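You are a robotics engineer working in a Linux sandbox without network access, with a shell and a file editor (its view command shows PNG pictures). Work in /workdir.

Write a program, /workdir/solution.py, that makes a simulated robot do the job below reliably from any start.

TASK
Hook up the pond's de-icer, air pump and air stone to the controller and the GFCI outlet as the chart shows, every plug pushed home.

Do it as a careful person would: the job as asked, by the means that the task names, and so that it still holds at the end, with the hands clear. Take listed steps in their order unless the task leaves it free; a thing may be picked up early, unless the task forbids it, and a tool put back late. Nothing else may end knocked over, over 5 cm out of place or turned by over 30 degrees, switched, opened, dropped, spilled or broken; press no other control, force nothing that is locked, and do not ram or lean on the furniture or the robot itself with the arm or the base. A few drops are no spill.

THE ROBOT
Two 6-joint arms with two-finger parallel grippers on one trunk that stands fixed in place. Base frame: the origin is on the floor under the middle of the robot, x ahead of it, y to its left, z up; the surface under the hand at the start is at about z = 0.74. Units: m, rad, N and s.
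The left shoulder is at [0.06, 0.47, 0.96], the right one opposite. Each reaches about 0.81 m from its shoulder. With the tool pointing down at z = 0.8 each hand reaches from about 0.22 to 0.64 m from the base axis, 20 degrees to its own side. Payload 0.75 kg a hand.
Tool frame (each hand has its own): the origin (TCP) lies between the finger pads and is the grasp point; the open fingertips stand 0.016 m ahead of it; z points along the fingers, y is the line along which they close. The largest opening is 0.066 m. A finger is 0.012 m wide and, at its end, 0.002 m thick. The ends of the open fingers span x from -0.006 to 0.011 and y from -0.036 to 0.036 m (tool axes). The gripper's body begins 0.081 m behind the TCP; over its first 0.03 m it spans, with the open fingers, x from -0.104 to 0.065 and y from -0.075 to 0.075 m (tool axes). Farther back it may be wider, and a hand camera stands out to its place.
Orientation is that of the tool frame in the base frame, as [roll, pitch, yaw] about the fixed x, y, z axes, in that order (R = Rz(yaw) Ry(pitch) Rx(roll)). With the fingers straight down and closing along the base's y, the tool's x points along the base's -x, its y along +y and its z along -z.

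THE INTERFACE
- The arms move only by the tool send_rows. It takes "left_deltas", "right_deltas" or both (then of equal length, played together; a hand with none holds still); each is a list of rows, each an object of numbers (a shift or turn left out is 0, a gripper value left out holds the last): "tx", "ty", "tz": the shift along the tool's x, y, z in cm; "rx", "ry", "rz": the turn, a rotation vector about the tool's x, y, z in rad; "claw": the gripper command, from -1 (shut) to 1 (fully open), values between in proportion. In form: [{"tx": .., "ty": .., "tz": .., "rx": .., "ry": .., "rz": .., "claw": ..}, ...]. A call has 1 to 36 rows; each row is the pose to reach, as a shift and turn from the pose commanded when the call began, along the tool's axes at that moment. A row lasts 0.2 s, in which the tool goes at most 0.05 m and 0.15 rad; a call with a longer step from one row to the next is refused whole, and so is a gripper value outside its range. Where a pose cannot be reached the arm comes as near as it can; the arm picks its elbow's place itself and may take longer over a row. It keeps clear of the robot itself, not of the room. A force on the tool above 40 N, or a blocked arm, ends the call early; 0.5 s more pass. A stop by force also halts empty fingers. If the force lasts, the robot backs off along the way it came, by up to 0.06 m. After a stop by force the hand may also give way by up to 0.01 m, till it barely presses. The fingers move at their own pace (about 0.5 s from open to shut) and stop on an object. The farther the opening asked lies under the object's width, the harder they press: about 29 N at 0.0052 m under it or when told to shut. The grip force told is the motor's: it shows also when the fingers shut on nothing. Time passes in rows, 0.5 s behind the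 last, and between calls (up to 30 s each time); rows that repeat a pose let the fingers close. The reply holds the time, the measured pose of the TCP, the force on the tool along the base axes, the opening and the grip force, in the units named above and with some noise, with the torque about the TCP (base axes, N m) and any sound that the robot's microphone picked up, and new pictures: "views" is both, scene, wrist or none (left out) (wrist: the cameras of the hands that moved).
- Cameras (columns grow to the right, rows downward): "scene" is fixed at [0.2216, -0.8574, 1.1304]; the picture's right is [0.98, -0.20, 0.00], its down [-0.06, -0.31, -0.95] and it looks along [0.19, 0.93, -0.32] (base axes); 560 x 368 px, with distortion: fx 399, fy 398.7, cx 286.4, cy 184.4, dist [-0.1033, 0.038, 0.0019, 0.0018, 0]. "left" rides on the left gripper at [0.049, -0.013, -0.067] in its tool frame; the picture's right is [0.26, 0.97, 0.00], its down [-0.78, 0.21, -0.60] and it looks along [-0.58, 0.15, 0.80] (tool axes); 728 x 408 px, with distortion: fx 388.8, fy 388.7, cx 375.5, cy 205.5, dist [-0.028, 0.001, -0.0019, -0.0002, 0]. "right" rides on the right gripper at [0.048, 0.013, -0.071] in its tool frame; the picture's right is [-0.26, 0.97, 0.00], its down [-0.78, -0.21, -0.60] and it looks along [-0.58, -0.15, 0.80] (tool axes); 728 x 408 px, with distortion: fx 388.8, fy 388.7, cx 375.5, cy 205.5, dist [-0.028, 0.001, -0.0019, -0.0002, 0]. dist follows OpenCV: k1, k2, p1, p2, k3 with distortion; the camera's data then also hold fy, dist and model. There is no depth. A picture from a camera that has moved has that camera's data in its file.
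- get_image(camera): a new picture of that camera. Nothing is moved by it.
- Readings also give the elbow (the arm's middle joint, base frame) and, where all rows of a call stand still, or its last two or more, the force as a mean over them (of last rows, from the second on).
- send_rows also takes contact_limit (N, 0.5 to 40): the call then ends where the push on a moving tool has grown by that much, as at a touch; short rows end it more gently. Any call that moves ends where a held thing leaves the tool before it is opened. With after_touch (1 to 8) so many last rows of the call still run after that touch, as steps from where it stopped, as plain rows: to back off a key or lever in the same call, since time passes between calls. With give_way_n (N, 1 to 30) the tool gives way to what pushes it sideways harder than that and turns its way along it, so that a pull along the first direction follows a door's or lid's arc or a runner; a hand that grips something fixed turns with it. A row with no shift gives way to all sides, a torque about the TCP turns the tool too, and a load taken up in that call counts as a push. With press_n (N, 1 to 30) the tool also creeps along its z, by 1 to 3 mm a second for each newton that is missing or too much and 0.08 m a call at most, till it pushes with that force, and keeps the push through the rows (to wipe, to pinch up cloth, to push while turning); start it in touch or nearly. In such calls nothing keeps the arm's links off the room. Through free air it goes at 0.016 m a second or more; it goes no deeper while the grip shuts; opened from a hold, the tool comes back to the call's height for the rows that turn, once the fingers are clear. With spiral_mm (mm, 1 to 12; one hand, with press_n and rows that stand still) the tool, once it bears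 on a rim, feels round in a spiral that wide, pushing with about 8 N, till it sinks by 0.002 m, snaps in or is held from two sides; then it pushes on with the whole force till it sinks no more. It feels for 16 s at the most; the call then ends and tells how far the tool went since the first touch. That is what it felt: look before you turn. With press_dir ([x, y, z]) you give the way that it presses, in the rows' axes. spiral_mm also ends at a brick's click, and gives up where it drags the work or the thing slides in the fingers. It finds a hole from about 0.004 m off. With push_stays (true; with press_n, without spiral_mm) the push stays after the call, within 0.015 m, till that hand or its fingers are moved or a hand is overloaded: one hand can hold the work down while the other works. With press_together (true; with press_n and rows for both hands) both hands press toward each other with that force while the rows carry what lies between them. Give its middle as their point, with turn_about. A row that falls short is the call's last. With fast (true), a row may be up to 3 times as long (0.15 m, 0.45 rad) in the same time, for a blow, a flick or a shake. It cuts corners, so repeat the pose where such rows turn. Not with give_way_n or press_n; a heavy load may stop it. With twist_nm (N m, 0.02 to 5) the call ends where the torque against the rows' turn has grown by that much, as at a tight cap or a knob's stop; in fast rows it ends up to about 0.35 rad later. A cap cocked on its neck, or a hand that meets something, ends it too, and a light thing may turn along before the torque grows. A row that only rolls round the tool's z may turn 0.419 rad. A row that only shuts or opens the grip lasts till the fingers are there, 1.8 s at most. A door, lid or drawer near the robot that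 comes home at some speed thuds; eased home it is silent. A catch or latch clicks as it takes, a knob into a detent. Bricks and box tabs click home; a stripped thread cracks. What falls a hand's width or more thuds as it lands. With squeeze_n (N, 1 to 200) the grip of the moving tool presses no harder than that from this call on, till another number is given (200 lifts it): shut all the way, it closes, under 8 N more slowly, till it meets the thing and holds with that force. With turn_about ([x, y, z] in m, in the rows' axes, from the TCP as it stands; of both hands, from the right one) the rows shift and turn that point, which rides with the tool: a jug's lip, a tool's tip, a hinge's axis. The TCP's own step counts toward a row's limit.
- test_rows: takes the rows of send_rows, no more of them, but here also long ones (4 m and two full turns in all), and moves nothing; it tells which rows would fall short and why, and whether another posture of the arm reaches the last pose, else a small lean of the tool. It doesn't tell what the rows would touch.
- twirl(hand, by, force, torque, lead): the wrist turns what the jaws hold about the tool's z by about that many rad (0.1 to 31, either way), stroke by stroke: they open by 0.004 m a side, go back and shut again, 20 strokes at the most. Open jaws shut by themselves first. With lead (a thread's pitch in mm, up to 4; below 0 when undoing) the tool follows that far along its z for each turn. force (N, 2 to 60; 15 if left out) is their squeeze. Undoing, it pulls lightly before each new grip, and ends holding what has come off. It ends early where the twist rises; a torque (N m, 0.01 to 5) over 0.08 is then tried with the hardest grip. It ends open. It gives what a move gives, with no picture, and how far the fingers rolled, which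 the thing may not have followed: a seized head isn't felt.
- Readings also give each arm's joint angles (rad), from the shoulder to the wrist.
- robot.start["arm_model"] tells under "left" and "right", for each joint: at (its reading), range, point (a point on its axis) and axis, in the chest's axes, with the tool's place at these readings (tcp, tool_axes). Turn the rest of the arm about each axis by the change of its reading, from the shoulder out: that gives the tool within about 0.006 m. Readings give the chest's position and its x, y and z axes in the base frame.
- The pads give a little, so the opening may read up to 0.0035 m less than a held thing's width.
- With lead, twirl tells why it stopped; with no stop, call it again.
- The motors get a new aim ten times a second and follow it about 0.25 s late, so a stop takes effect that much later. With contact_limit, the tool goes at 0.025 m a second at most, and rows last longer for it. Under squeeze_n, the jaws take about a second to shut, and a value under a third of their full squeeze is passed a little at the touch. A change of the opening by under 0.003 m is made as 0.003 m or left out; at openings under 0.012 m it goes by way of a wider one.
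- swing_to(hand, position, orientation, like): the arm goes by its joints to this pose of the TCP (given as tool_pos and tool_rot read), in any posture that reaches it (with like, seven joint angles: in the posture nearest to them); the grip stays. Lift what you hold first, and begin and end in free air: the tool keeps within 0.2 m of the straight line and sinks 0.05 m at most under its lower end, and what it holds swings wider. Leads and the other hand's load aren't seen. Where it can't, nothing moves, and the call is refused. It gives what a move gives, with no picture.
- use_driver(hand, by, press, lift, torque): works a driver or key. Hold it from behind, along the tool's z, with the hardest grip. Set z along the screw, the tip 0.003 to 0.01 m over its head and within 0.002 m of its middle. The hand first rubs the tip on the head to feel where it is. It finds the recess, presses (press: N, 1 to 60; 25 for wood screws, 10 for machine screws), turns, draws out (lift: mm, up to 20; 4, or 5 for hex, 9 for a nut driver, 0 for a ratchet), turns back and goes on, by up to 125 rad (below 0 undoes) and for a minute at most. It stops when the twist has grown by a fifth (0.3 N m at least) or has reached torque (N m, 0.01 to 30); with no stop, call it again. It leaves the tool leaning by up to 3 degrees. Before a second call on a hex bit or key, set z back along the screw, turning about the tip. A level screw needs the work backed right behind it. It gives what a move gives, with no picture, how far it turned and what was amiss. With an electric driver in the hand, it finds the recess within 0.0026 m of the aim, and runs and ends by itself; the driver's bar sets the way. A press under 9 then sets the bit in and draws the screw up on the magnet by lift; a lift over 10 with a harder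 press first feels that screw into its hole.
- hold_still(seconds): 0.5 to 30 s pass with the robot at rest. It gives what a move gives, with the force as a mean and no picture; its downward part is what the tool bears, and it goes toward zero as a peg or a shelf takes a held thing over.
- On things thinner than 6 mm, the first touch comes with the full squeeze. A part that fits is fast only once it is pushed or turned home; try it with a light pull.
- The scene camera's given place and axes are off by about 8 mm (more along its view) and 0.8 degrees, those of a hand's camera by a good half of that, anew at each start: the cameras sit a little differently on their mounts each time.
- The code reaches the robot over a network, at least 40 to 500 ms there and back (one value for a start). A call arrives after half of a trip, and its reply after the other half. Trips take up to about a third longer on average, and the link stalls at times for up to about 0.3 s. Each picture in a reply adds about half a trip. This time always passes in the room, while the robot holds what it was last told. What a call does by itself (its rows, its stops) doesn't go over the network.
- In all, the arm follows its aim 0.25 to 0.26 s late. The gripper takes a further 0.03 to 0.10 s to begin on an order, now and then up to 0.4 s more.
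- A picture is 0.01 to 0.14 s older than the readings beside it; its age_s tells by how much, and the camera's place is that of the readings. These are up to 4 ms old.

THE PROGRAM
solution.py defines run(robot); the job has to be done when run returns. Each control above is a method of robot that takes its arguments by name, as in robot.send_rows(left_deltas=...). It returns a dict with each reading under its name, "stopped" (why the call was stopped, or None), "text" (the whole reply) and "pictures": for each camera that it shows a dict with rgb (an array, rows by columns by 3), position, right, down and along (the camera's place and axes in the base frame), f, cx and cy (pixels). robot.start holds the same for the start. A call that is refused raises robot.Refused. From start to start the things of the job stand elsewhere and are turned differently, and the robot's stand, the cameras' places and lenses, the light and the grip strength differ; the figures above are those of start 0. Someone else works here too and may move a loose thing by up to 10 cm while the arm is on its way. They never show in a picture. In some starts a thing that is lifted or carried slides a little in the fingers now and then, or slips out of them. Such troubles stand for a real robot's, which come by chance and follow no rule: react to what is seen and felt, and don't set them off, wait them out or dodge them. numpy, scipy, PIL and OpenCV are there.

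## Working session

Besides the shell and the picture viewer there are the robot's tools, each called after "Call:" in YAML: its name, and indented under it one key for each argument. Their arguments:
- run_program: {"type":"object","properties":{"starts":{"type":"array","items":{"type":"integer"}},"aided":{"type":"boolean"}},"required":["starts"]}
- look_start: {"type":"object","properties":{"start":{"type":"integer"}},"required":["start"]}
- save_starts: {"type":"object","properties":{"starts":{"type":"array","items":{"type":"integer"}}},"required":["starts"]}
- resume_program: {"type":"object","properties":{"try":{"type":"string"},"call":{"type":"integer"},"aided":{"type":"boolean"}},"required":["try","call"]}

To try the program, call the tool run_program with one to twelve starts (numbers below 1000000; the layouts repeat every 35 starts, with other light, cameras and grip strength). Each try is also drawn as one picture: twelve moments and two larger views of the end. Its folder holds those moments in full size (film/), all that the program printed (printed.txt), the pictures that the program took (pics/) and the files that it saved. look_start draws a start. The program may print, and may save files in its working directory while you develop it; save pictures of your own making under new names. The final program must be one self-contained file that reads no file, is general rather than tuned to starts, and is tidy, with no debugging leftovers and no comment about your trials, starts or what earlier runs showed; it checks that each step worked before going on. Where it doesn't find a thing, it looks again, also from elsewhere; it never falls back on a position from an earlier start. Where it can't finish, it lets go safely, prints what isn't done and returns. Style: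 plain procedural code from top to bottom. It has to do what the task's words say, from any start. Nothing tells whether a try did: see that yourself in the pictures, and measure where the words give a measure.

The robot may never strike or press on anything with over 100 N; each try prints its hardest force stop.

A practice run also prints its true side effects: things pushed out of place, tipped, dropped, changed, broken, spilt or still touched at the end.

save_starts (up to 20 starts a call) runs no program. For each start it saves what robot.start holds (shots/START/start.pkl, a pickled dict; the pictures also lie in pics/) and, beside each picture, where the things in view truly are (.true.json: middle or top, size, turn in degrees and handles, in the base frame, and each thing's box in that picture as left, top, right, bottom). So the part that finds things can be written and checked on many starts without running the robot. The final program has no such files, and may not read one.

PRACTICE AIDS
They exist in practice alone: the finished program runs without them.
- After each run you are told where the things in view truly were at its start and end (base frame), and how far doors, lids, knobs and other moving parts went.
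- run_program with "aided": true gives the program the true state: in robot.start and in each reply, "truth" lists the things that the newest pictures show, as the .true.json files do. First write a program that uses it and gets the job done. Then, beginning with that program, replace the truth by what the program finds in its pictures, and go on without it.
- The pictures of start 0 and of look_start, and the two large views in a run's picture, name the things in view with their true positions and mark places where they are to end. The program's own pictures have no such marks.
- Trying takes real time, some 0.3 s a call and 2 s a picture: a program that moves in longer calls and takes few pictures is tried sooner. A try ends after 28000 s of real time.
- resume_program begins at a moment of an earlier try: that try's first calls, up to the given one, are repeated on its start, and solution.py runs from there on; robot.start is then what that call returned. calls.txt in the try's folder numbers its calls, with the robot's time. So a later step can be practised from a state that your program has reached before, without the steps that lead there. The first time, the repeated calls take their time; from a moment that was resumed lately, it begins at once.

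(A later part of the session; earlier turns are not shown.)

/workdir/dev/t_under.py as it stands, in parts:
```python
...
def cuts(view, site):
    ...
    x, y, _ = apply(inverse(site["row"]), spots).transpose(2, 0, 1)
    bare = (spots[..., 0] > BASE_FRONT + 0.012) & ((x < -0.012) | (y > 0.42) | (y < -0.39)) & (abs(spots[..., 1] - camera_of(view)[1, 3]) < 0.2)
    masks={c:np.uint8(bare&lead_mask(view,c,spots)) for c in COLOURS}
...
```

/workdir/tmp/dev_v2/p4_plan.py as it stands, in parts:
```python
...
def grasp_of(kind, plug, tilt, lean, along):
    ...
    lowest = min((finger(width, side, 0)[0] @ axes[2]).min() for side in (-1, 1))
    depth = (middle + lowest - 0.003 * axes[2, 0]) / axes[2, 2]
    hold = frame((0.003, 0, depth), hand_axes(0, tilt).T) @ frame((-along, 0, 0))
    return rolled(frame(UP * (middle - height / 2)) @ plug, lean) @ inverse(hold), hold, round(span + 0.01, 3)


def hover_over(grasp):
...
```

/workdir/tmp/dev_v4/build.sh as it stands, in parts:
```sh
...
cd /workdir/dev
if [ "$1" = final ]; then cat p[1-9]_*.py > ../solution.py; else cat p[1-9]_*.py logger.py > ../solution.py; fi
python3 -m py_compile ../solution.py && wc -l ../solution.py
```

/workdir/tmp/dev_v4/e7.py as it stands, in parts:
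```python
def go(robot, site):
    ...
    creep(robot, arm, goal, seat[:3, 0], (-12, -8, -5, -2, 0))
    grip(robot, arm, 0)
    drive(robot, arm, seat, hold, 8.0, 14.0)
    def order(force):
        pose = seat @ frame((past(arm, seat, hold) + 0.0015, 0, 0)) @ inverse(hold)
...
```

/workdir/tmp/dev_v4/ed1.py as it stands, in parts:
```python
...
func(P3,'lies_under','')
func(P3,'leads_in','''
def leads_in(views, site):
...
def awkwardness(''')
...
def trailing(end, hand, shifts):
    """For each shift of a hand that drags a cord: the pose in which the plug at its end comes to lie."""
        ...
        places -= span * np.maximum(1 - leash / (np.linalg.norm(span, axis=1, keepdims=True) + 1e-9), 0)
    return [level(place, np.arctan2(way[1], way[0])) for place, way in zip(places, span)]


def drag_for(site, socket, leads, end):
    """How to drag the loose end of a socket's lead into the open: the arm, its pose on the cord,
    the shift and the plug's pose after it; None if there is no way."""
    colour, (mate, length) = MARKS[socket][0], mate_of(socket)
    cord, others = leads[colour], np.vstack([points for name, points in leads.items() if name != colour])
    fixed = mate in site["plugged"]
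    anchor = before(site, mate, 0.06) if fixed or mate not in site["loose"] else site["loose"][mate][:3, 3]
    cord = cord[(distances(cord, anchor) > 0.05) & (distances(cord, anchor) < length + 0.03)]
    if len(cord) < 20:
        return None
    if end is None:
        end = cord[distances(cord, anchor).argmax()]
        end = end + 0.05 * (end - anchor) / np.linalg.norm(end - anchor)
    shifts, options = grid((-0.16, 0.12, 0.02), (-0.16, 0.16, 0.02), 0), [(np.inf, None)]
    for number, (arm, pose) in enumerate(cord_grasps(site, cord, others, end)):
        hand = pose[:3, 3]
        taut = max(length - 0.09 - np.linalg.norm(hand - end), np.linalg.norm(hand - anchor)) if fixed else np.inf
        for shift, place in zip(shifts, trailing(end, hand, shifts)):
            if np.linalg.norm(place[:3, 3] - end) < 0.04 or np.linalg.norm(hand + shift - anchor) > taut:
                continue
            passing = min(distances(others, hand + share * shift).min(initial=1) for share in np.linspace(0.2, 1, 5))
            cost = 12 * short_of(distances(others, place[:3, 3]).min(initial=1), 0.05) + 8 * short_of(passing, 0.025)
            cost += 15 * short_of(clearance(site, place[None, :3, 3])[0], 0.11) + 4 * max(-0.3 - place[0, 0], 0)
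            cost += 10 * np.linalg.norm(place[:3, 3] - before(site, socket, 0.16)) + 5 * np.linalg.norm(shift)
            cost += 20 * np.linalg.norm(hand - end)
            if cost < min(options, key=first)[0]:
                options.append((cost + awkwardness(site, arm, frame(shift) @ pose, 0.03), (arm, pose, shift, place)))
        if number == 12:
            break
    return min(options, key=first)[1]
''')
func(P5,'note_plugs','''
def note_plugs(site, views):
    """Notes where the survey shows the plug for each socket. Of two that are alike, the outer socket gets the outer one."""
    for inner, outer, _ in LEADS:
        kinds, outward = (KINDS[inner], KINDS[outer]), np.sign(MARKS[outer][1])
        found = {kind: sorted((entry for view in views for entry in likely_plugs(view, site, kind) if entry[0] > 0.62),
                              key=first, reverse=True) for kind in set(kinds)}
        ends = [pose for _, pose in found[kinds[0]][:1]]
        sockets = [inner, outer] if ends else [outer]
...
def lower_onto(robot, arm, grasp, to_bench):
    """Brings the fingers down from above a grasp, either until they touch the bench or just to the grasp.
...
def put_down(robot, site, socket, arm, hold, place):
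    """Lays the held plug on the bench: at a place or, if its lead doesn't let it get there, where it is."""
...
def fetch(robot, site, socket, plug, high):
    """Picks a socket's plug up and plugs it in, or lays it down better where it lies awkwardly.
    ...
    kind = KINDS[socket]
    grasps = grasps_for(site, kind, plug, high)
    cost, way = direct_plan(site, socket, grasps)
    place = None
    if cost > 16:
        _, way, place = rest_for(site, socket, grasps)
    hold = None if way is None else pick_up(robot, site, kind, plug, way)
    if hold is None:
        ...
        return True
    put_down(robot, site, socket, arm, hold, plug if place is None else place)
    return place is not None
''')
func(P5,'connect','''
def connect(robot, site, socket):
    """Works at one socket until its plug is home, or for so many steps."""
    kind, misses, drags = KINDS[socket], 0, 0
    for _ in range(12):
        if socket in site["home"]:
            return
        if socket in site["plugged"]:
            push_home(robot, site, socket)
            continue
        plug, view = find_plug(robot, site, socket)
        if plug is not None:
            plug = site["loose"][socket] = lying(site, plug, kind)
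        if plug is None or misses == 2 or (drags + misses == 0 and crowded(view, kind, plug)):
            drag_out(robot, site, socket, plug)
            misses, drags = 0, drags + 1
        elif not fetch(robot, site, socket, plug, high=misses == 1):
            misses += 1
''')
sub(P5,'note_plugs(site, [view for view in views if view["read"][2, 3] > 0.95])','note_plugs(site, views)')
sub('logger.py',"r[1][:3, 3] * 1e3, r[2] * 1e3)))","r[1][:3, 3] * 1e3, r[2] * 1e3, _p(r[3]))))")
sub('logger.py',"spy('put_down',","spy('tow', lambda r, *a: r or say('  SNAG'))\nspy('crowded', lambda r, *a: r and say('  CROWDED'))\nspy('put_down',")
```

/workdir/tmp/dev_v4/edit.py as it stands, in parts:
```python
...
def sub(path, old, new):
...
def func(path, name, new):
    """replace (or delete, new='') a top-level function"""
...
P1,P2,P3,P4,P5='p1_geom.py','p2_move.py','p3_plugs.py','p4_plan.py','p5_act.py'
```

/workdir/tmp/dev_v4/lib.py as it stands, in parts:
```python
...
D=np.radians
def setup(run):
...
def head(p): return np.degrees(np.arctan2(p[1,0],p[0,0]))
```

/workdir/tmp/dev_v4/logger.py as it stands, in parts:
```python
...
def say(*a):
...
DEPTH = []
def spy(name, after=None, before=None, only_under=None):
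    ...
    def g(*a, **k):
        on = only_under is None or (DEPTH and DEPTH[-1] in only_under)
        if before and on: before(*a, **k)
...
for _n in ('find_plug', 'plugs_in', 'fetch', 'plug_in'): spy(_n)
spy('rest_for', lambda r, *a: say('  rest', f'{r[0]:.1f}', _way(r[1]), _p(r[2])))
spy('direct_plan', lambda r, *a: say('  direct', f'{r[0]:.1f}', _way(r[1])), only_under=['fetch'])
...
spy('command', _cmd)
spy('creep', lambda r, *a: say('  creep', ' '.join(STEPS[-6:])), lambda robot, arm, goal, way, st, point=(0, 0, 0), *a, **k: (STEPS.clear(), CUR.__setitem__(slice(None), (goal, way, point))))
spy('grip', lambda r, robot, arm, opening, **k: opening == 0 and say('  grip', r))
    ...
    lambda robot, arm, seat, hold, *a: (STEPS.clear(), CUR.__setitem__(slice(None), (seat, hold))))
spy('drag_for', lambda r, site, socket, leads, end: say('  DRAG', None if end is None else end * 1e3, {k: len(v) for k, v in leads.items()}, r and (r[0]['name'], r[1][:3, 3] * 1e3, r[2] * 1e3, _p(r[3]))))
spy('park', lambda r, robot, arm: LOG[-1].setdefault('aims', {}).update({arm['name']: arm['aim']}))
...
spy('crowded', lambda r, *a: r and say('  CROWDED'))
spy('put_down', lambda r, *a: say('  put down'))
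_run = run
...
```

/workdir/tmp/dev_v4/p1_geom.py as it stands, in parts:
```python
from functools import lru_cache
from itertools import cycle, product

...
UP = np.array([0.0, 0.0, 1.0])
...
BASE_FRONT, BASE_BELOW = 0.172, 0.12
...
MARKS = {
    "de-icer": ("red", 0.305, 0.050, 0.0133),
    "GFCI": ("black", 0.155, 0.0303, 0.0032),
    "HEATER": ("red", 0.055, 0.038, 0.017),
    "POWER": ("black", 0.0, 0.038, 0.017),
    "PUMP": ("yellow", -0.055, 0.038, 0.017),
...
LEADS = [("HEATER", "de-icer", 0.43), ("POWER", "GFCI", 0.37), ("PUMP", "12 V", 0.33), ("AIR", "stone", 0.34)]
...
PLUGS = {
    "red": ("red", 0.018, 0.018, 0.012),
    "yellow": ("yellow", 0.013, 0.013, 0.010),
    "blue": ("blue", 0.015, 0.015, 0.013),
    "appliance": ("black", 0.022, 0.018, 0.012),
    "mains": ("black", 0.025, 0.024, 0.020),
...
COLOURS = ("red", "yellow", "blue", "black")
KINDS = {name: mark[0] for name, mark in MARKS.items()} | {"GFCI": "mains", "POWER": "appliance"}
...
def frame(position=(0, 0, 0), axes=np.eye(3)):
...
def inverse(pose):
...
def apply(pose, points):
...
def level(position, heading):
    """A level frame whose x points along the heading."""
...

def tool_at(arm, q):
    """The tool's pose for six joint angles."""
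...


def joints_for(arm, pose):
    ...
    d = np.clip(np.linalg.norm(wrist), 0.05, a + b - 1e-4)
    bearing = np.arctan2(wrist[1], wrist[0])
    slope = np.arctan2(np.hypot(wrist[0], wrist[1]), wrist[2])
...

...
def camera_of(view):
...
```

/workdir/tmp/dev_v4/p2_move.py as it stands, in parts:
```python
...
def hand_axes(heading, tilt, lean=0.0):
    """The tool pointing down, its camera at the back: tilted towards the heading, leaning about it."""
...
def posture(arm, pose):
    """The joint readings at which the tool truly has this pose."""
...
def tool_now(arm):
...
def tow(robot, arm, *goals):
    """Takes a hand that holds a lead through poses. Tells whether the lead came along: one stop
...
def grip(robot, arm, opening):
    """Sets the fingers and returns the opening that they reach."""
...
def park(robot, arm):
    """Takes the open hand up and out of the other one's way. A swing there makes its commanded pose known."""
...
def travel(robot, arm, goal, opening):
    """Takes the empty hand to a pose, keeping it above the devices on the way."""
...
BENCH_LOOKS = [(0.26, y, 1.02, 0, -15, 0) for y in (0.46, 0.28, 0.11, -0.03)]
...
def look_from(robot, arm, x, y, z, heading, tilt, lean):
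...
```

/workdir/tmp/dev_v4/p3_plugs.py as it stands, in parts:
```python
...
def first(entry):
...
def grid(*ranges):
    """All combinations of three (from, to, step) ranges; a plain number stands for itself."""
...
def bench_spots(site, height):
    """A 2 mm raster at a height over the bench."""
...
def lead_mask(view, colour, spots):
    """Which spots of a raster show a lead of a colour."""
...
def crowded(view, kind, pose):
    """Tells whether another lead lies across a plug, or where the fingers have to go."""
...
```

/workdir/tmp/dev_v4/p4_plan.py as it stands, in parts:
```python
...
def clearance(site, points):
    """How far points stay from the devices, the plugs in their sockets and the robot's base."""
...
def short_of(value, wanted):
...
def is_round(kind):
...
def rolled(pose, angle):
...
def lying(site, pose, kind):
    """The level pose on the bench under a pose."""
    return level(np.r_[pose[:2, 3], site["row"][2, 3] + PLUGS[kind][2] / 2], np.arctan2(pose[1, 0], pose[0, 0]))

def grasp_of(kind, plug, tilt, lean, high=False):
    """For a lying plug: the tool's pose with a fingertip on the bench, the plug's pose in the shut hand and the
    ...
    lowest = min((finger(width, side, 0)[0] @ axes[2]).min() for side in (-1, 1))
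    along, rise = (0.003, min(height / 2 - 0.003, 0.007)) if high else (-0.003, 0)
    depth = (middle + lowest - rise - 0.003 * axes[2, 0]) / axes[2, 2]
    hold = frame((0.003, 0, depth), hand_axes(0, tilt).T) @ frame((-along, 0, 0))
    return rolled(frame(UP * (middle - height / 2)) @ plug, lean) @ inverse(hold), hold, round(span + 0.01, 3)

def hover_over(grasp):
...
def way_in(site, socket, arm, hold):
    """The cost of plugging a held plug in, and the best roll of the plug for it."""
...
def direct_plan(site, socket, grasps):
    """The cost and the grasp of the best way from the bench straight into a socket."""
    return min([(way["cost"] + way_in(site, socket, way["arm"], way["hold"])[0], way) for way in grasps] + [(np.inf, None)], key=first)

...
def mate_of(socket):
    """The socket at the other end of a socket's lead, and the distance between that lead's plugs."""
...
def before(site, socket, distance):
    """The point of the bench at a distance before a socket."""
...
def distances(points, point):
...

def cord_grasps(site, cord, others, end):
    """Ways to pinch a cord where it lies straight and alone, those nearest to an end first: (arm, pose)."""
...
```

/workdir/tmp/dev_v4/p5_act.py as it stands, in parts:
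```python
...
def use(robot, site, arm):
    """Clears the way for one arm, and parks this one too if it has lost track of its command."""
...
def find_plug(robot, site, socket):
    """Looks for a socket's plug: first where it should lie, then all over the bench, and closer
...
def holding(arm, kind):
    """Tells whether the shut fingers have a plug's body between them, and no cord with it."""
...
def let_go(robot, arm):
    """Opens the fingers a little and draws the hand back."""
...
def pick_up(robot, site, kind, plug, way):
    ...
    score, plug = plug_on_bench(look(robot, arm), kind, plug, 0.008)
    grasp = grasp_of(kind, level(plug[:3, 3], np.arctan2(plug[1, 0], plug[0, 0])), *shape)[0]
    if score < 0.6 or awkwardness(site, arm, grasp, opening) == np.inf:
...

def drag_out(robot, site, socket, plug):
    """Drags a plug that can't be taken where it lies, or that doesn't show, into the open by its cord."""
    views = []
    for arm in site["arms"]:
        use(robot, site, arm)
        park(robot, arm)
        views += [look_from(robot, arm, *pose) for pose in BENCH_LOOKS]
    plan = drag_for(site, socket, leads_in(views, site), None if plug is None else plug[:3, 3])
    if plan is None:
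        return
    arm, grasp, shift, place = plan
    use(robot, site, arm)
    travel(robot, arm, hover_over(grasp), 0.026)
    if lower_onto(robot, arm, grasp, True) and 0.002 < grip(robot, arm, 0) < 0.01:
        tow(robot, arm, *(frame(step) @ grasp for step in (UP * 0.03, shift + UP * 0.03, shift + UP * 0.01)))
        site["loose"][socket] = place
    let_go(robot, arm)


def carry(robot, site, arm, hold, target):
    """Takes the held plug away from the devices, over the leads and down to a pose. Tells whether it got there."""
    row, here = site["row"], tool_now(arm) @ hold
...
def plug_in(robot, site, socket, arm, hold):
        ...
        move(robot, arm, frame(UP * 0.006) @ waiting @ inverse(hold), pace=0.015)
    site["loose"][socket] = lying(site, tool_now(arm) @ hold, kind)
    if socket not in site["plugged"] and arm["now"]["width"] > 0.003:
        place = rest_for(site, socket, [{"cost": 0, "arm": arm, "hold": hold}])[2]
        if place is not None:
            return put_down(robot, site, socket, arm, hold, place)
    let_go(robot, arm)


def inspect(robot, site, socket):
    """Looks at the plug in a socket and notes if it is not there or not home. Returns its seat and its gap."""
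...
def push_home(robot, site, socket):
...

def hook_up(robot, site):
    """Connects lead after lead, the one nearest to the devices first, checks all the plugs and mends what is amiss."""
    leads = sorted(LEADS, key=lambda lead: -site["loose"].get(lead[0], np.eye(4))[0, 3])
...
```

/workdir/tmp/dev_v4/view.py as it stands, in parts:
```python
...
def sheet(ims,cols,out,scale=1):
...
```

```bash
cd /workdir/dev; cat > ed2.py <<'EOF'
from edit import *
sub(P1,'''def tool_at(''','''def heading_of(vector):
    return np.arctan2(vector[1], vector[0])


def tool_at(''')
sub(P1,'bearing = np.arctan2(wrist[1], wrist[0])','bearing = heading_of(wrist)')
func(P3,'leads_in','''
def bench_leads(view, site):
    """For each colour, which spots of the open bench below a view from above show a lead of that colour."""
    spots = bench_spots(site, 0.003)
    x, y, _ = apply(inverse(site["row"]), spots).transpose(2, 0, 1)
    bare = (spots[..., 0] > BASE_FRONT + 0.012) & ((x < -0.012) | (y > 0.42) | (y < -0.39))
    below = bare & (abs(spots[..., 1] - camera_of(view)[1, 3]) < 0.16)
    return {colour: below & lead_mask(view, colour, spots) for colour in COLOURS}


def leads_in(views, site):
    """For each colour, the points where the views show a lead of that colour."""
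    masks = [bench_leads(view, site) for view in views]
    return {colour: bench_spots(site, 0.003)[np.any([mask[colour] for mask in masks], axis=0)] for colour in COLOURS}


def pieces_of(mask):
    """The larger connected pieces of a mask."""
    count, labels, sizes, _ = cv2.connectedComponentsWithStats(np.uint8(mask))
    return [labels == label for label in range(1, count) if sizes[label, cv2.CC_STAT_AREA] > 50]


def crossings_in(views, site):
    """The colours (upper, lower) of the leads that cross: the upper one touches two pieces of the lower one.
    The black lead shows worst, so its gaps count only where the other lead has none."""
    found = set()
    for view in views:
        pieces = {colour: pieces_of(mask) for colour, mask in bench_leads(view, site).items()}
        for upper, lower in permutations(COLOURS, 2):
            for piece in pieces[upper]:
                near = cv2.dilate(np.uint8(piece), np.ones((7, 7))) > 0
                if sum((near & other).any() for other in pieces[lower]) > 1:
                    found.add((upper, lower))
    return {(upper, lower) for upper, lower in found if lower != "black" or (lower, upper) not in found}
''')
sub(P1,'import cycle, product','import cycle, permutations, product')
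sub(P4,'np.arctan2(pose[1, 0], pose[0, 0]))','heading_of(pose[:3, 0]))')
sub(P5,'np.arctan2(plug[1, 0], plug[0, 0])','heading_of(plug[:3, 0])')
sub(P4,'''    along, rise = (0.003, min(height / 2 - 0.003, 0.007)) if high else (-0.003, 0)
    depth = (middle + lowest - rise - 0.003 * axes[2, 0]) / axes[2, 2]
    hold = frame((0.003, 0, depth), hand_axes(0, tilt).T) @ frame((-along, 0, 0))
''','''    depth = (middle + lowest - 0.003 * axes[2, 0]) / axes[2, 2]
    if high:
        depth = max(depth, min(depth + 0.007, 0.013 - 0.006 * abs(lean)))
    hold = frame((0.003, 0, depth), hand_axes(0, tilt).T) @ frame((-0.003 if high else 0.003, 0, 0))
''')
func(P4,'grasps_for','''
def grasp_way(site, arm, kind, plug, tilt, lean, high=False):
    """One way to pick a lying plug up, with its cost."""
    grasp, hold, opening = grasp_of(kind, plug, tilt, lean, high)
    cost = awkwardness(site, arm, grasp, opening)
    if cost < np.inf:
        cost += awkwardness(site, arm, hover_over(grasp), opening) / 2
        cost += (lean / (0.3 if is_round(kind) else 0.22)) ** 2 + ((tilt - 0.35) / 0.2) ** 2
    return {"cost": cost, "arm": arm, "tilt": tilt, "lean": lean, "high": high, "hold": hold}


def grasps_for(site, kind, plug, high):
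    """The best way to pick a lying plug up, for each arm and tilt that has one."""
    leans = np.radians(np.arange(-40, 41, 5) if is_round(kind) else np.arange(-30, 31, 5))
    ways = [min((grasp_way(site, arm, kind, plug, tilt, lean, high) for lean in leans), key=lambda way: way["cost"])
            for arm, tilt in product(site["arms"], np.radians(np.arange(-10, 46, 5)))]
    return [way for way in ways if way["cost"] < np.inf]
''')
func(P4,'rest_for','')
sub(P4,'''def cord_grasps(''','''def anchor_of(site, socket):
    """Where the cord of a socket's plug comes from."""
    mate = mate_of(socket)[0]
    return site["loose"][mate][:3, 3] if mate in site["loose"].keys() - site["plugged"] else before(site, mate, 0.06)


def trapped(site, socket, plug):
    """Tells whether a plug's cord may run under the loop of a connected lead, well to the side of its socket.
    To carry the plug back over that loop would wind the two leads together."""
    x, y, _ = apply(inverse(site["row"]) @ plug, np.linspace((0, 0, 0), (-0.16, 0, 0), 17)).T
    legs = [MARKS[name][1] for lead in LEADS if set(lead[:2]) <= site["plugged"] for name in lead[:2]]
    return any(abs(leg - MARKS[socket][1]) > 0.07 and (y[0] - leg) * np.sign(leg - MARKS[socket][1]) > -0.015
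               and ((x > -0.17) & (abs(y - leg) < 0.02)).any() for leg in legs)


def rest_for(site, socket, grasps):
    """The cost, the grasp and the place for laying a plug down where it is easy to take to its socket.
    The stiff lead would spring back from a sharp bend, so it is swung about its other end as a whole."""
    kind, plug, anchor, (mate, length) = KINDS[socket], site["loose"][socket], anchor_of(site, socket), mate_of(socket)
    others = [pose[:3, 3] for name, pose in site["loose"].items() if name != socket]
    entries = [(way_in(site, socket, arm, grasp_of(kind, plug, tilt, 0)[1])[0], arm, tilt)
               for arm, tilt in product(site["arms"], np.radians([20, 30, 40]))]
    options = [(np.inf, None, None)]
    for point in apply(site["row"], grid((-0.26, -0.11, 0.05), (-0.24, 0.24, 0.06), 0) + (0, MARKS[socket][1], 0)):
        old, new = (plug[:3, 3] - anchor)[:2], (point - anchor)[:2]
        if mate in site["plugged"] and np.hypot(*new) > length - 0.09:
            continue
        place = lying(site, level(point, heading_of(plug[:3, 0]) + heading_of(new) - heading_of(old)), kind)
        cost = min(30, *(entry + grasp_way(site, arm, kind, place, tilt, 0)["cost"] for entry, arm, tilt in entries))
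        cost += sum(10 * short_of(np.linalg.norm(other - point), 0.07) for other in others)
        cost += 25 * abs(np.hypot(*new) - np.hypot(*old)) + 10 * trapped(site, socket, place)
        options += [(cost + way["cost"] + awkwardness(site, way["arm"], place @ inverse(way["hold"]), 0.035), way, place)
                    for way in grasps]
    return min(options, key=first)


def cord_grasps(''')
func(P4,'cord_grasps','''
def cord_grasps(site, cord, others):
    """Ways to pinch a cord where it lies straight and alone: (cost, arm, pose)."""
    for point in cord[np.unique(np.round(cord[:, :2] / 0.015), axis=0, return_index=True)[1]]:
        near = cord[distances(cord, point) < 0.013]
        middle = near.mean(0) - UP * 0.002
        spreads, ways = np.linalg.eigh(np.cov(near[:, :2].T, bias=True))
        if spreads[0] > 0.0028 ** 2 or spreads[1] < 0.006 ** 2 or distances(others, middle).min(initial=1) < 0.02:
            continue
        options = []
        for arm, flip, tilt, lean in product(site["arms"], (0, np.pi), (0, 0.25, 0.5), (0, -0.25, 0.25)):
            pose = frame(middle, hand_axes(heading_of(ways[:, 1]) + flip, tilt, lean)) @ frame((-0.003, 0, -0.016))
            cost = awkwardness(site, arm, pose, 0.03) + awkwardness(site, arm, hover_over(pose), 0.03)
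            options.append((cost + tilt + 16 * abs(lean) + abs(posture(arm, pose)[5]), arm, pose))
        if min(options, key=first)[0] < 10:
            yield min(options, key=first)
''')
sub(P4,'level(place, np.arctan2(way[1], way[0]))','level(place, heading_of(way))')
func(P4,'drag_for','''
def drag_for(site, socket, leads, end):
    """How to drag the loose end of a socket's lead into the open: the arm, its pose on the cord,
    the shift and the plug's pose after it; None if there is no way."""
    colour, anchor, (mate, length) = MARKS[socket][0], anchor_of(site, socket), mate_of(socket)
    cord, others = leads[colour], np.vstack([points for name, points in leads.items() if name != colour])
    cord = cord[(distances(cord, anchor) > 0.05) & (distances(cord, anchor) < length + 0.03)]
    if len(cord) < 20:
        return None
    if end is None:
        end = cord[distances(cord, anchor).argmax()]
        end = end + 0.05 * (end - anchor) / np.linalg.norm(end - anchor)
    shifts, best = grid((-0.16, 0.12, 0.02), (-0.2, 0.2, 0.02), 0), (np.inf, None)
    for pinch, arm, pose in cord_grasps(site, cord, others):
        hand, leash = pose[:3, 3], np.linalg.norm(pose[:3, 3] - end)
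        taut = max(length - 0.09 - leash, np.linalg.norm(hand - anchor)) if mate in site["plugged"] else np.inf
        for shift, place in zip(shifts, trailing(end, hand, shifts)):
            cost = pinch + 20 * leash + 5 * np.linalg.norm(shift) + 4 * max(-0.3 - place[0, 0], 0)
            cost += 10 * np.linalg.norm(place[:3, 3] - before(site, socket, 0.16))
            if cost > best[0] or np.linalg.norm(place[:3, 3] - end) < 0.04 or np.linalg.norm(hand + shift - anchor) > taut:
                continue
            passing = min(distances(others, hand + share * shift).min(initial=1) for share in np.linspace(0.2, 1, 5))
            cost += 16 * short_of(passing, 0.025) + 12 * short_of(distances(others, place[:3, 3]).min(initial=1), 0.05)
            cost += 15 * short_of(clearance(site, place[None, :3, 3])[0], 0.11) + 12 * trapped(site, socket, place)
            if cost < best[0]:
                cost += awkwardness(site, arm, frame(shift) @ pose, 0.03)
                best = min(best, (cost, (arm, pose, shift, place)), key=first)
    return best[1]


def lead_order(site, crossings):
    """The leads in the order to connect them: one that lies on another before that one, else those nearer the devices first."""
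    waiting, order = sorted(LEADS, key=lambda lead: -site["loose"].get(lead[0], np.eye(4))[0, 3]), []
    while waiting:
        free = [lead for lead in waiting if not any((MARKS[other[0]][0], MARKS[lead[0]][0]) in crossings for other in waiting)]
        order.append((free or waiting)[0])
        waiting.remove(order[-1])
    return order
''')
sub(P5,'''        grip(robot, arm, 0)
    if holding(arm, kind):
''','''        grip(robot, arm, 0)
    if abs(arm["now"]["width"] - PLUGS[kind][1]) < 0.003:
''')
func(P5,'drag_out','''
def drag_out(robot, site, socket, plug):
    """Drags a plug that can't be taken where it lies, or that doesn't show, into the open by its cord.
    Tells whether there was a way to try that."""
    views = []
    for arm in site["arms"]:
        use(robot, site, arm)
        park(robot, arm)
        views += [look_from(robot, arm, *pose) for pose in BENCH_LOOKS]
    plan = drag_for(site, socket, leads_in(views, site), None if plug is None else plug[:3, 3])
    if plan is None:
        return False
    arm, grasp, shift, place = plan
    use(robot, site, arm)
    travel(robot, arm, hover_over(grasp), 0.026)
    if lower_onto(robot, arm, grasp, True) and 0.0007 < grip(robot, arm, 0) < 0.01:
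        tow(robot, arm, *(frame(step) @ grasp for step in (UP * 0.03, shift + UP * 0.03, shift + UP * 0.01)))
        site["loose"][socket] = place
    let_go(robot, arm)
    return True
''')
sub(P5,'''    site["loose"][socket] = lying(site, tool_now(arm) @ hold, kind)
    if socket not in site["plugged"] and arm["now"]["width"] > 0.003:
        place = rest_for(site, socket, [{"cost": 0, "arm": arm, "hold": hold}])[2]
        if place is not None:
            return put_down(robot, site, socket, arm, hold, place)
    let_go(robot, arm)''','''    if socket not in site["plugged"] and arm["now"]["width"] > 0.003:
        place = rest_for(site, socket, [{"cost": 0, "arm": arm, "hold": hold}])[2]
        put_down(robot, site, socket, arm, hold, lying(site, waiting @ frame((-0.04, 0, 0)), kind) if place is None else place)
    else:
        site["loose"][socket] = lying(site, tool_now(arm) @ hold, kind)
        let_go(robot, arm)''')
sub(P5,'''    cost, way = direct_plan(site, socket, grasps)
    place = None
    if cost > 16:
        _, way, place = rest_for(site, socket, grasps)
''','''    (cost, way), place = direct_plan(site, socket, grasps), None
    if cost > 16:
        _, way, place = min((cost - 2, way, None), rest_for(site, socket, grasps), key=first)
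''')
sub(P5,'hold, plug if place is None else place)\n    return','hold, rolled(plug, way["lean"]) if place is None else place)\n    return')
sub(P4,'''    return min([(way["cost"] + way_in(site, socket, way["arm"], way["hold"])[0], way) for way in grasps] + [(np.inf, None)], key=first)''',
'''    options = [(way["cost"] + way_in(site, socket, way["arm"], way["hold"])[0], way) for way in grasps]
    return min([(np.inf, None)] + options, key=first)''')
func(P5,'connect','''
def connect(robot, site, socket):
    """Works at one socket until its plug is home, for so many steps at most."""
    kind, misses, drags = KINDS[socket], 0, 0
    for _ in range(12):
        if socket in site["home"]:
            return
        if socket in site["plugged"]:
            push_home(robot, site, socket)
            continue
        plug, view = find_plug(robot, site, socket)
        if plug is not None:
            plug = site["loose"][socket] = lying(site, plug, kind)
        if plug is None or misses == 2:
            if not drag_out(robot, site, socket, plug):
                return
            misses = 0
        elif (drags < 4 and trapped(site, socket, plug)) or (drags < 2 and crowded(view, kind, plug)):
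            drags += 1 if drag_out(robot, site, socket, plug) else 4
        elif not fetch(robot, site, socket, plug, high=misses == 1):
            misses += 1
''')
func(P5,'hook_up','''
def hook_up(robot, site, leads):
    """Connects lead after lead, checks all the plugs and mends what is amiss.
    A plug that can't be got at has another turn when the other end of its lead is in."""
    for _ in range(3):
        for inner, outer, _ in leads:
            for socket in (inner, outer, inner):
                connect(robot, site, socket)
        for socket in MARKS:
            if socket in site["plugged"]:
                inspect(robot, site, socket)
        if len(site["home"]) == len(MARKS):
            return
''')
sub(P5,'hook_up(robot, site)\n','hook_up(robot, site, lead_order(site, crossings_in(views, site)))\n')
sub('logger.py',"lambda r, *a: say('  creep'","lambda r, *a, **k: say('  creep'")
sub('logger.py',"spy('put_down',","spy('trapped', lambda r, *a: r and say('  TRAPPED'), only_under=['connect'])\nspy('lead_order', lambda r, site, c: say('order', [l[0] for l in r], c))\nspy('put_down',")
sub('logger.py',"""    on = only_under is None or (DEPTH and DEPTH[-1] in only_under)""","""    on = only_under is None or (DEPTH and DEPTH[-1] in only_under)""")
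EOF
python3 ed2.py && python3 names.py | grep -v -i unused; cat > t_o.py <<'EOF'
import sys,re; sys.path.insert(0,'/workdir/dev')
from lib import *
for run in [f'014_start{s}' for s in (1,7,9)]+[f'016_start{s}' for s in (15,17,18,6,8)]:
    L,arms,row,view=setup(run)
    site={'arms':list(arms.values()),'row':row,'plugged':set(),'loose':{},'home':set(),'pushed':set()}
    idx=[i for i in range(1,60) if L[i]['pictures']][:18 if run<'016' else 20]
    views=[view(i) for i in idx]; views=[v for v in views if v['read'][2,3]>0.95]
    note_plugs(site,views); c=crossings_in(views,site)
    print(run,c,[l[0] for l in lead_order(site,c)])
for kind in ('appliance','red','yellow','mains'):
    print(kind,[(l,[round(grasp_of(kind,np.eye(4),0.35,D(l),h)[1][2,3]*1e3,1) for h in (0,1)]) for l in (0,15,30)])
for run in [f'014_start{s}' for s in range(12)]+[f'016_start{s}' for s in (12,13,14,15,16,17,18,19,4,6,8,11)]:
    L,arms,row,view=setup(run)
    seen=set()
    for l in open(f'/workdir/runs/{run}/notes.txt'):
        m=re.match(r'\s*(\d+)\s+(direct|CROWDED) ?(\S*)',l)
        if m and L[int(m.group(1))]['marks']:
            i=int(m.group(1)); k,p=L[i]['marks'][0]; socket=L[i]['tag']
            j=max(j for j in range(i+1) if 'site' in L[j]); site=dict(L[j]['site'],row=row,arms=list(arms.values()))
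            p=site['loose'][socket]=lying(site,p,k)
            if trapped(site,socket,p) and socket not in seen: seen.add(socket); print(run,i,socket,'TRAPPED',apply(inverse(row),p[:3,3])[:2]*1e3,round(head(p)))
            if m.group(2)=='direct' and float(m.group(3))>16 and (socket,1) not in seen:
                seen.add((socket,1)); t=time.time(); g=grasps_for(site,k,p,False); d=direct_plan(site,socket,g); r=rest_for(site,socket,g)
                print(run,i,socket,p[:2,3]*1e3,round(head(p)),'direct %.1f rest %.1f'%(d[0],r[0]),r[1] and (r[1]['arm']['name'],round(np.degrees(r[1]['lean'])),r[2][:2,3]*1e3,round(head(r[2]))),'%.1fs'%(time.time()-t))
EOF
cd ..; OMP_NUM_THREADS=1 python3 dev/t_o.py
```

```text
shadows run in finger_outline
shadows grid in rough_row
shadows run in measure_mark
shadows run in outline
long lines 9 max 141
014_start1 set() ['PUMP', 'POWER', 'HEATER', 'AIR']
014_start7 {('black', 'red')} ['PUMP', 'POWER', 'HEATER', 'AIR']
014_start9 {('red', 'yellow')} ['POWER', 'AIR', 'HEATER', 'PUMP']
016_start15 set() ['POWER', 'PUMP', 'AIR', 'HEATER']
016_start17 {('red', 'blue')} ['POWER', 'PUMP', 'HEATER', 'AIR']
016_start18 {('blue', 'yellow')} ['AIR', 'PUMP', 'POWER', 'HEATER']
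016_start6 set() ['PUMP', 'HEATER', 'AIR', 'POWER']
016_start8 {('red', 'blue')} ['PUMP', 'POWER', 'HEATER', 'AIR']
appliance [(0, [np.float64(9.5), np.float64(12.0)]), (15, [np.float64(10.0), np.float64(10.4)]), (30, [np.float64(10.6), np.float64(8.8)])]
red [(0, [np.float64(9.5), np.float64(12.0)]), (15, [np.float64(12.2), np.float64(10.4)]), (30, [np.float64(14.6), np.float64(12.6)])]
yellow [(0, [np.float64(12.1), np.float64(12.0)]), (15, [np.float64(14.3), np.float64(12.2)]), (30, [np.float64(16.2), np.float64(14.1)])]
mains [(0, [np.float64(6.3), np.float64(11.2)]), (15, [np.float64(6.8), np.float64(10.4)]), (30, [np.float64(7.4), np.float64(8.8)])]
014_start4 126 POWER [418.86  56.5 ] -106 direct inf rest 14.2 ('left', 15, array([241.87, -49.26]), -121) 0.3s
014_start4 293 AIR TRAPPED [-196.39   10.43] 113
014_start8 478 HEATER TRAPPED [-143.06 -207.06] 162
014_start8 478 HEATER [ 361.73 -158.98] 162 direct inf rest 8.5 ('right', 0, array([246.45,  44.03]), 141) 0.3s
014_start9 456 12 V TRAPPED [-109.86 -313.89] -81
014_start11 596 de-icer TRAPPED [-159.93 -160.2 ] -65
016_start12 169 POWER [425.64  52.46] -119 direct inf rest 12.7 ('left', 10, array([251.32, -53.29]), -133) 0.2s
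016_start15 50 POWER [422.75  -2.97] -94 direct inf rest 9.9 ('left', 10, array([ 343.52, -109.72]), -103) 0.3s
016_start16 50 POWER [497.76  24.88] -94 direct 17.6 rest 15.1 ('left', 10, array([296.39, 117.94]), -130) 0.3s
016_start17 50 POWER [471.53 163.84] -105 direct 16.7 rest 12.1 ('left', 25, array([346.65, 228.67]), -128) 0.2s
016_start17 1128 HEATER TRAPPED [-148.76 -237.82] -74
016_start19 494 HEATER TRAPPED [-156.27 -124.91] -97
016_start4 255 POWER [418.77  56.26] -106 direct inf rest 14.7 ('left', 10, array([243.4 , -49.74]), -121) 0.3s
016_start8 499 HEATER TRAPPED [ -80.74 -276.71] -131
016_start8 499 HEATER [ 423.46 -229.21] -131 direct inf rest 9.5 ('right', -5, array([246.37, -15.68]), -154) 0.3s
016_start8 687 de-icer [ 345.24 -201.81] 11 direct inf rest 45.5 ('right', 0, array([247.69, 114.31]), -64) 0.3s
016_start11 314 HEATER TRAPPED [-144.92  -93.92] -76
```

```bash
cd /workdir/dev; python3 - <<'EOF'
from edit import *
sub(P4,'0.013 - 0.006 * abs(lean)','0.0145 - 0.008 * abs(lean)')
sub(P3,'camera_of(view)[1, 3]) < 0.16','camera_of(view)[1, 3]) < 0.2')
sub(P4,'''    for point in apply(site["row"], grid((-0.26, -0.11, 0.05), (-0.24, 0.24, 0.06), 0) + (0, MARKS[socket][1], 0)):
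''','''    for back, aside, bend in grid((0.11, 0.26, 0.05), (-0.24, 0.24, 0.06), (-0.8, 0.8, 0.8)):
        point = apply(site["row"], (-back, MARKS[socket][1] + aside, 0))
''')
sub(P4,'heading_of(new) - heading_of(old)), kind)','heading_of(new) - heading_of(old) + bend), kind)')
sub(P4,'''        cost += 25 * abs(np.hypot(*new) - np.hypot(*old)) + 10 * trapped(site, socket, place)
''','''        cost += 15 * short_of(clearance(site, place[None, :3, 3])[0], 0.11) + 10 * trapped(site, socket, place)
        cost += 25 * abs(np.hypot(*new) - np.hypot(*old)) + 2 * abs(bend)
''')
sub(P4,'so it is swung about its other end as a whole."""','so it is swung about its other end and bent little."""')
EOF
cd ..; OMP_NUM_THREADS=1 python3 dev/t_o.py | grep -v -e TRAPPED -e np.float; sed -i 's/for j in range(i+1) if L\[j\]\[.pictures.\]\]\[-8:\]/for j in range(i+1) if L[j]["pictures"]][-8:]/' dev/t_drag.py;  OMP_NUM_THREADS=1 python3 dev/t_drag.py 016_start17 016_start19 016_start11 016_start6 016_start14 | cut -c1-150 | head -30
```

```text
014_start1 set() ['PUMP', 'POWER', 'HEATER', 'AIR']
014_start7 {('black', 'red')} ['PUMP', 'POWER', 'HEATER', 'AIR']
014_start9 {('red', 'yellow')} ['POWER', 'AIR', 'HEATER', 'PUMP']
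016_start15 set() ['POWER', 'PUMP', 'AIR', 'HEATER']
016_start17 {('red', 'blue')} ['POWER', 'PUMP', 'HEATER', 'AIR']
016_start18 {('blue', 'yellow')} ['AIR', 'PUMP', 'POWER', 'HEATER']
016_start6 set() ['PUMP', 'HEATER', 'AIR', 'POWER']
016_start8 {('red', 'blue')} ['PUMP', 'POWER', 'HEATER', 'AIR']
014_start4 126 POWER [418.86  56.5 ] -106 direct inf rest 12.4 ('left', 15, array([ 342.51, -108.19]), -63) 0.7s
014_start8 478 HEATER [ 361.73 -158.98] 162 direct inf rest 9.3 ('right', 0, array([296.45,  43.62]), 149) 0.7s
016_start12 169 POWER [425.64  52.46] -119 direct inf rest 10.6 ('left', 10, array([351.31, -54.54]), -77) 0.6s
016_start15 50 POWER [422.75  -2.97] -94 direct inf rest 9.9 ('left', 10, array([ 343.52, -109.72]), -103) 0.7s
016_start16 50 POWER [497.76  24.88] -94 direct 17.6 rest 15.1 ('left', 10, array([296.39, 117.94]), -130) 0.7s
016_start17 50 POWER [471.53 163.84] -105 direct 16.7 rest 12.1 ('left', 25, array([346.65, 228.67]), -128) 0.5s
016_start4 255 POWER [418.77  56.26] -106 direct inf rest 12.3 ('left', 10, array([ 343.89, -108.92]), -63) 0.7s
016_start8 499 HEATER [ 423.46 -229.21] -131 direct inf rest 10.0 ('right', -5, array([ 295.14, -136.18]), -99) 0.6s
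016_start8 687 de-icer [ 345.24 -201.81] 11 direct inf rest 50.2 ('right', 0, array([247.69, 114.31]), -64) 0.4s
016_start17 98 POWER [0.49 0.16 0.75] None 0.8
016_start17 185 POWER [0.3  0.56 0.75] ('left', array([226.86, 518.42, 757.57]), array([  80., -200.,    0.])) 1.2
016_start17 259 POWER [0.32 0.65 0.75] ('left', array([249.7 , 646.99, 758.07]), array([  80., -200.,    0.])) 1.3
016_start17 340 POWER [0.32 0.65 0.75] ('left', array([249.32, 646.02, 758.07]), array([  80., -200.,    0.])) 1.5
016_start17 461 GFCI [0.19 0.38 0.75] ('left', array([257.39, 651.38, 758.07]), array([120., 200.,   0.])) 1.6
016_start17 545 GFCI None ('left', array([257.39, 651.38, 758.07]), array([120., 200.,   0.])) 1.6
016_start17 667 GFCI [0.19 0.38 0.75] ('left', array([249.26, 646.51, 758.07]), array([120., 200.,   0.])) 1.5
016_start17 791 GFCI [0.19 0.38 0.75] ('left', array([249.74, 646.63, 758.07]), array([120., 200.,   0.])) 1.5
016_start17 939 AIR [0.3  0.03 0.75] ('right', array([ 259.88, -138.76,  758.07]), array([ 100., -160.,    0.])) 0.9
016_start17 1146 HEATER [ 0.35 -0.19  0.75] ('left', array([334.11,   6.41, 758.07]), array([-60., 200.,   0.])) 1.0
016_start17 1380 POWER [0.32 0.65 0.75] ('left', array([249.04, 646.64, 758.07]), array([  60., -200.,    0.])) 1.6
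016_start17 1455 POWER [0.32 0.65 0.75] ('left', array([248.55, 647.13, 758.07]), array([  60., -200.,    0.])) 1.6
016_start17 1540 POWER [0.32 0.65 0.75] ('left', array([247.31, 645.71, 758.07]), array([  60., -200.,    0.])) 1.8
016_start17 1613 POWER [0.32 0.65 0.75] ('left', array([249.2 , 646.81, 758.07]), array([  60., -200.,    0.])) 1.5
016_start17 1735 GFCI [0.19 0.38 0.75] ('left', array([249.41, 646.76, 758.07]), array([120., 200.,   0.])) 1.4
016_start17 1859 GFCI [0.19 0.38 0.75] ('left', array([249.36, 646.48, 758.07]), array([120., 200.,   0.])) 1.7
016_start17 1909 GFCI None ('left', array([247.87, 645.92, 758.07]), array([120., 200.,   0.])) 1.7
016_start17 2031 GFCI None ('left', array([248.54, 646.08, 758.07]), array([120., 200.,   0.])) 1.6
016_start17 2189 POWER [0.33 0.65 0.75] ('left', array([249.33, 647.  , 758.07]), array([  60., -200.,    0.])) 1.6
016_start17 2250 POWER [0.33 0.66 0.75] ('left', array([232.63, 624.4 , 757.57]), array([  60., -200.,    0.])) 1.4
016_start17 2321 POWER [0.33 0.66 0.75] ('left', array([248.41, 645.03, 758.07]), array([  60., -200.,    0.])) 1.3
016_start17 2395 POWER [0.33 0.66 0.75] ('left', array([251.19, 639.55, 757.57]), array([  40., -200.,    0.])) 1.7
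016_start17 2524 GFCI None ('left', array([240.37, 624.95, 757.57]), array([120., 200.,   0.])) 2.4
016_start17 2574 GFCI None ('left', array([250.97, 639.49, 757.57]), array([120., 200.,   0.])) 2.5
016_start17 2624 GFCI None ('left', array([251.01, 639.62, 757.57]), array([120., 200.,   0.])) 2.4
016_start17 2674 GFCI None ('left', array([239.98, 624.87, 757.57]), array([120., 200.,   0.])) 2.3
016_start17 2724 GFCI None ('left', array([251.44, 638.73, 757.57]), array([120., 200.,   0.])) 2.6
016_start17 2774 GFCI None ('left', array([240.33, 624.88, 757.57]), array([120., 200.,   0.])) 2.5
016_start17 2824 GFCI None ('left', array([240.44, 624.6 , 757.57]), array([120., 200.,   0.])) 2.7
016_start17 2874 GFCI None ('left', array([250.87, 639.34, 757.57]), array([120., 200.,   0.])) 2.6
```

```bash
cd /workdir; cat > dev/t_m.py <<'EOF'
import sys,re; sys.path.insert(0,'/workdir/dev')
from lib import *
ims=[]
for run in ['014_start1','016_start6','014_start7']:
    L,arms,row,view=setup(run)
    site={'arms':list(arms.values()),'row':row,'plugged':set(),'loose':{},'home':set(),'pushed':set()}
    idx=[i for i in range(1,60) if L[i]['pictures']][:18 if run<'016' else 20]
    views=[view(i) for i in idx]; views=[v for v in views if v['read'][2,3]>0.95][:3]
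    for v in views:
        m=bench_leads(v,site); im=np.full(m['red'].shape+(3,),200,np.uint8)
        for c,col in dict(black=(0,0,0),red=(0,0,255),yellow=(0,255,255),blue=(255,0,0)).items(): im[m[c]]=col
        im=im.transpose(1,0,2)[::-1,::-1][90:230,70:300]
        ims.append(cv2.resize(im,None,fx=2,fy=2,interpolation=0))
sheet(ims,3,'/workdir/tmp/v.png')
EOF
OMP_NUM_THREADS=1 python3 dev/t_m.py
```

```text
(no output)
```

View /workdir/tmp/v.png

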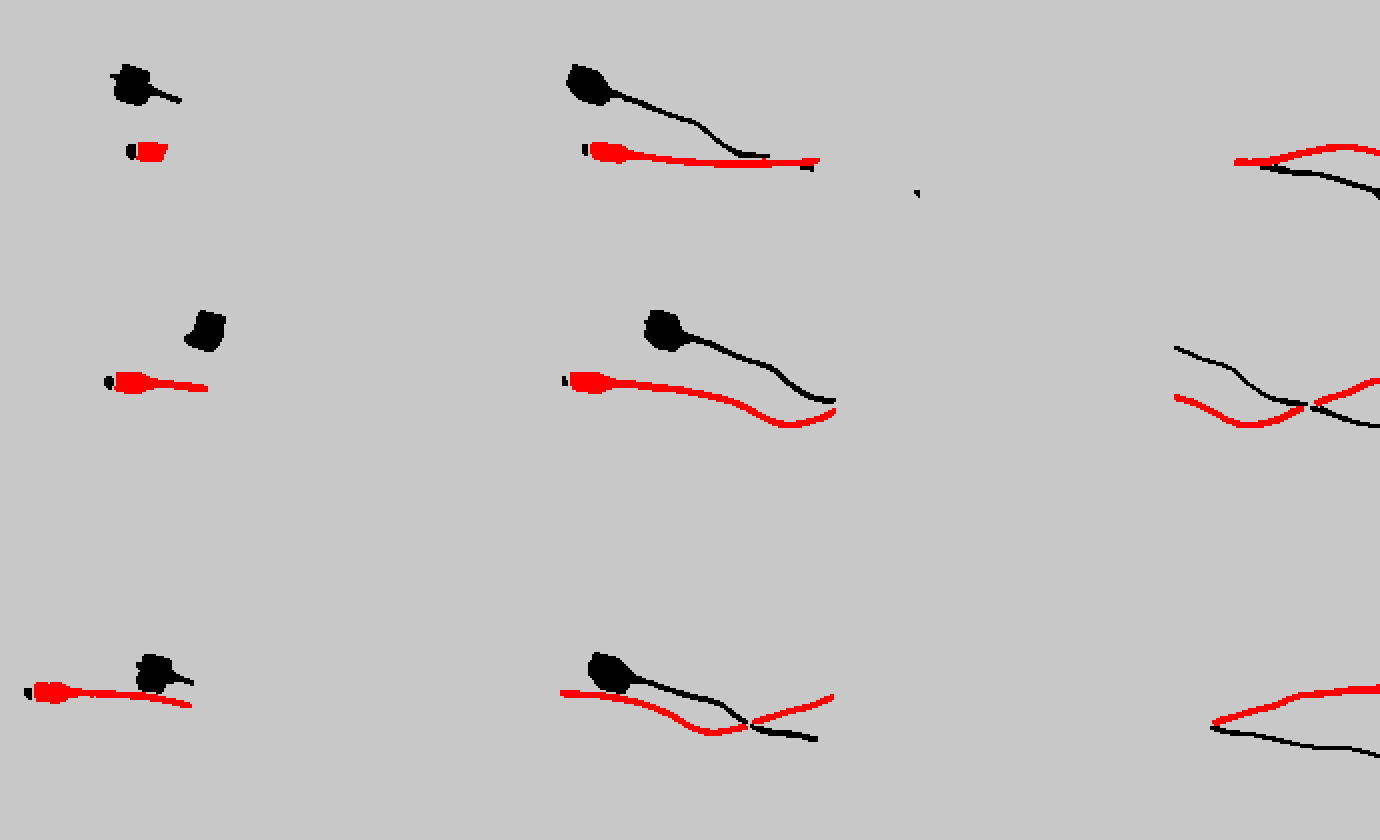

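```bash
cd /workdir; ls; ls dev; wc -l dev/p*.py; ls runs | tail -20
```

```text
__pycache__
dev
pics
runs
shots
solution.py
start0
tmp
a6.py
boxes.py
build.sh
e1.py
e2.py
e3.py
e4.py
e5.py
e6.py
e7.py
e8.py
ed1.py
ed2.py
edit.py
errfit.py
explib.py
fingerfit.py
fingerfit2.py
fric.py
fric2.py
grip.py
inhand.py
lib.py
logger.py
marks.py
names.py
old_p1.py
old_p2.py
p1_geom.py
p2_move.py
p3_plugs.py
p4_plan.py
p5_act.py
pics.py
pins.py
pushes.py
r159.py
rect.py
resume.py
sfm.py
shape.py
shapefit.py
stats.py
stiff.py
stiff2.py
t_black.py
t_cal.py
t_crowd.py
t_desc.py
t_drag.py
t_find.py
t_gap.py
t_loop.py
t_m.py
t_misc.py
t_o.py
t_plan.py
t_r.py
t_reach.py
t_smoke.py
t_under.py
t_under2.py
trace.py
trace2.py
trace3.py
view.py
  440 dev/p1_geom.py
  212 dev/p2_move.py
  244 dev/p3_plugs.py
  251 dev/p4_plan.py
  362 dev/p5_act.py
   12 dev/pics.py
   28 dev/pins.py
   11 dev/pushes.py
 1560 total
014_start3
014_start4
014_start5
014_start6
014_start7
014_start8
014_start9
015_start4
016_start11
016_start12
016_start13
016_start14
016_start15
016_start16
016_start17
016_start18
016_start19
016_start4
016_start6
016_start8
```

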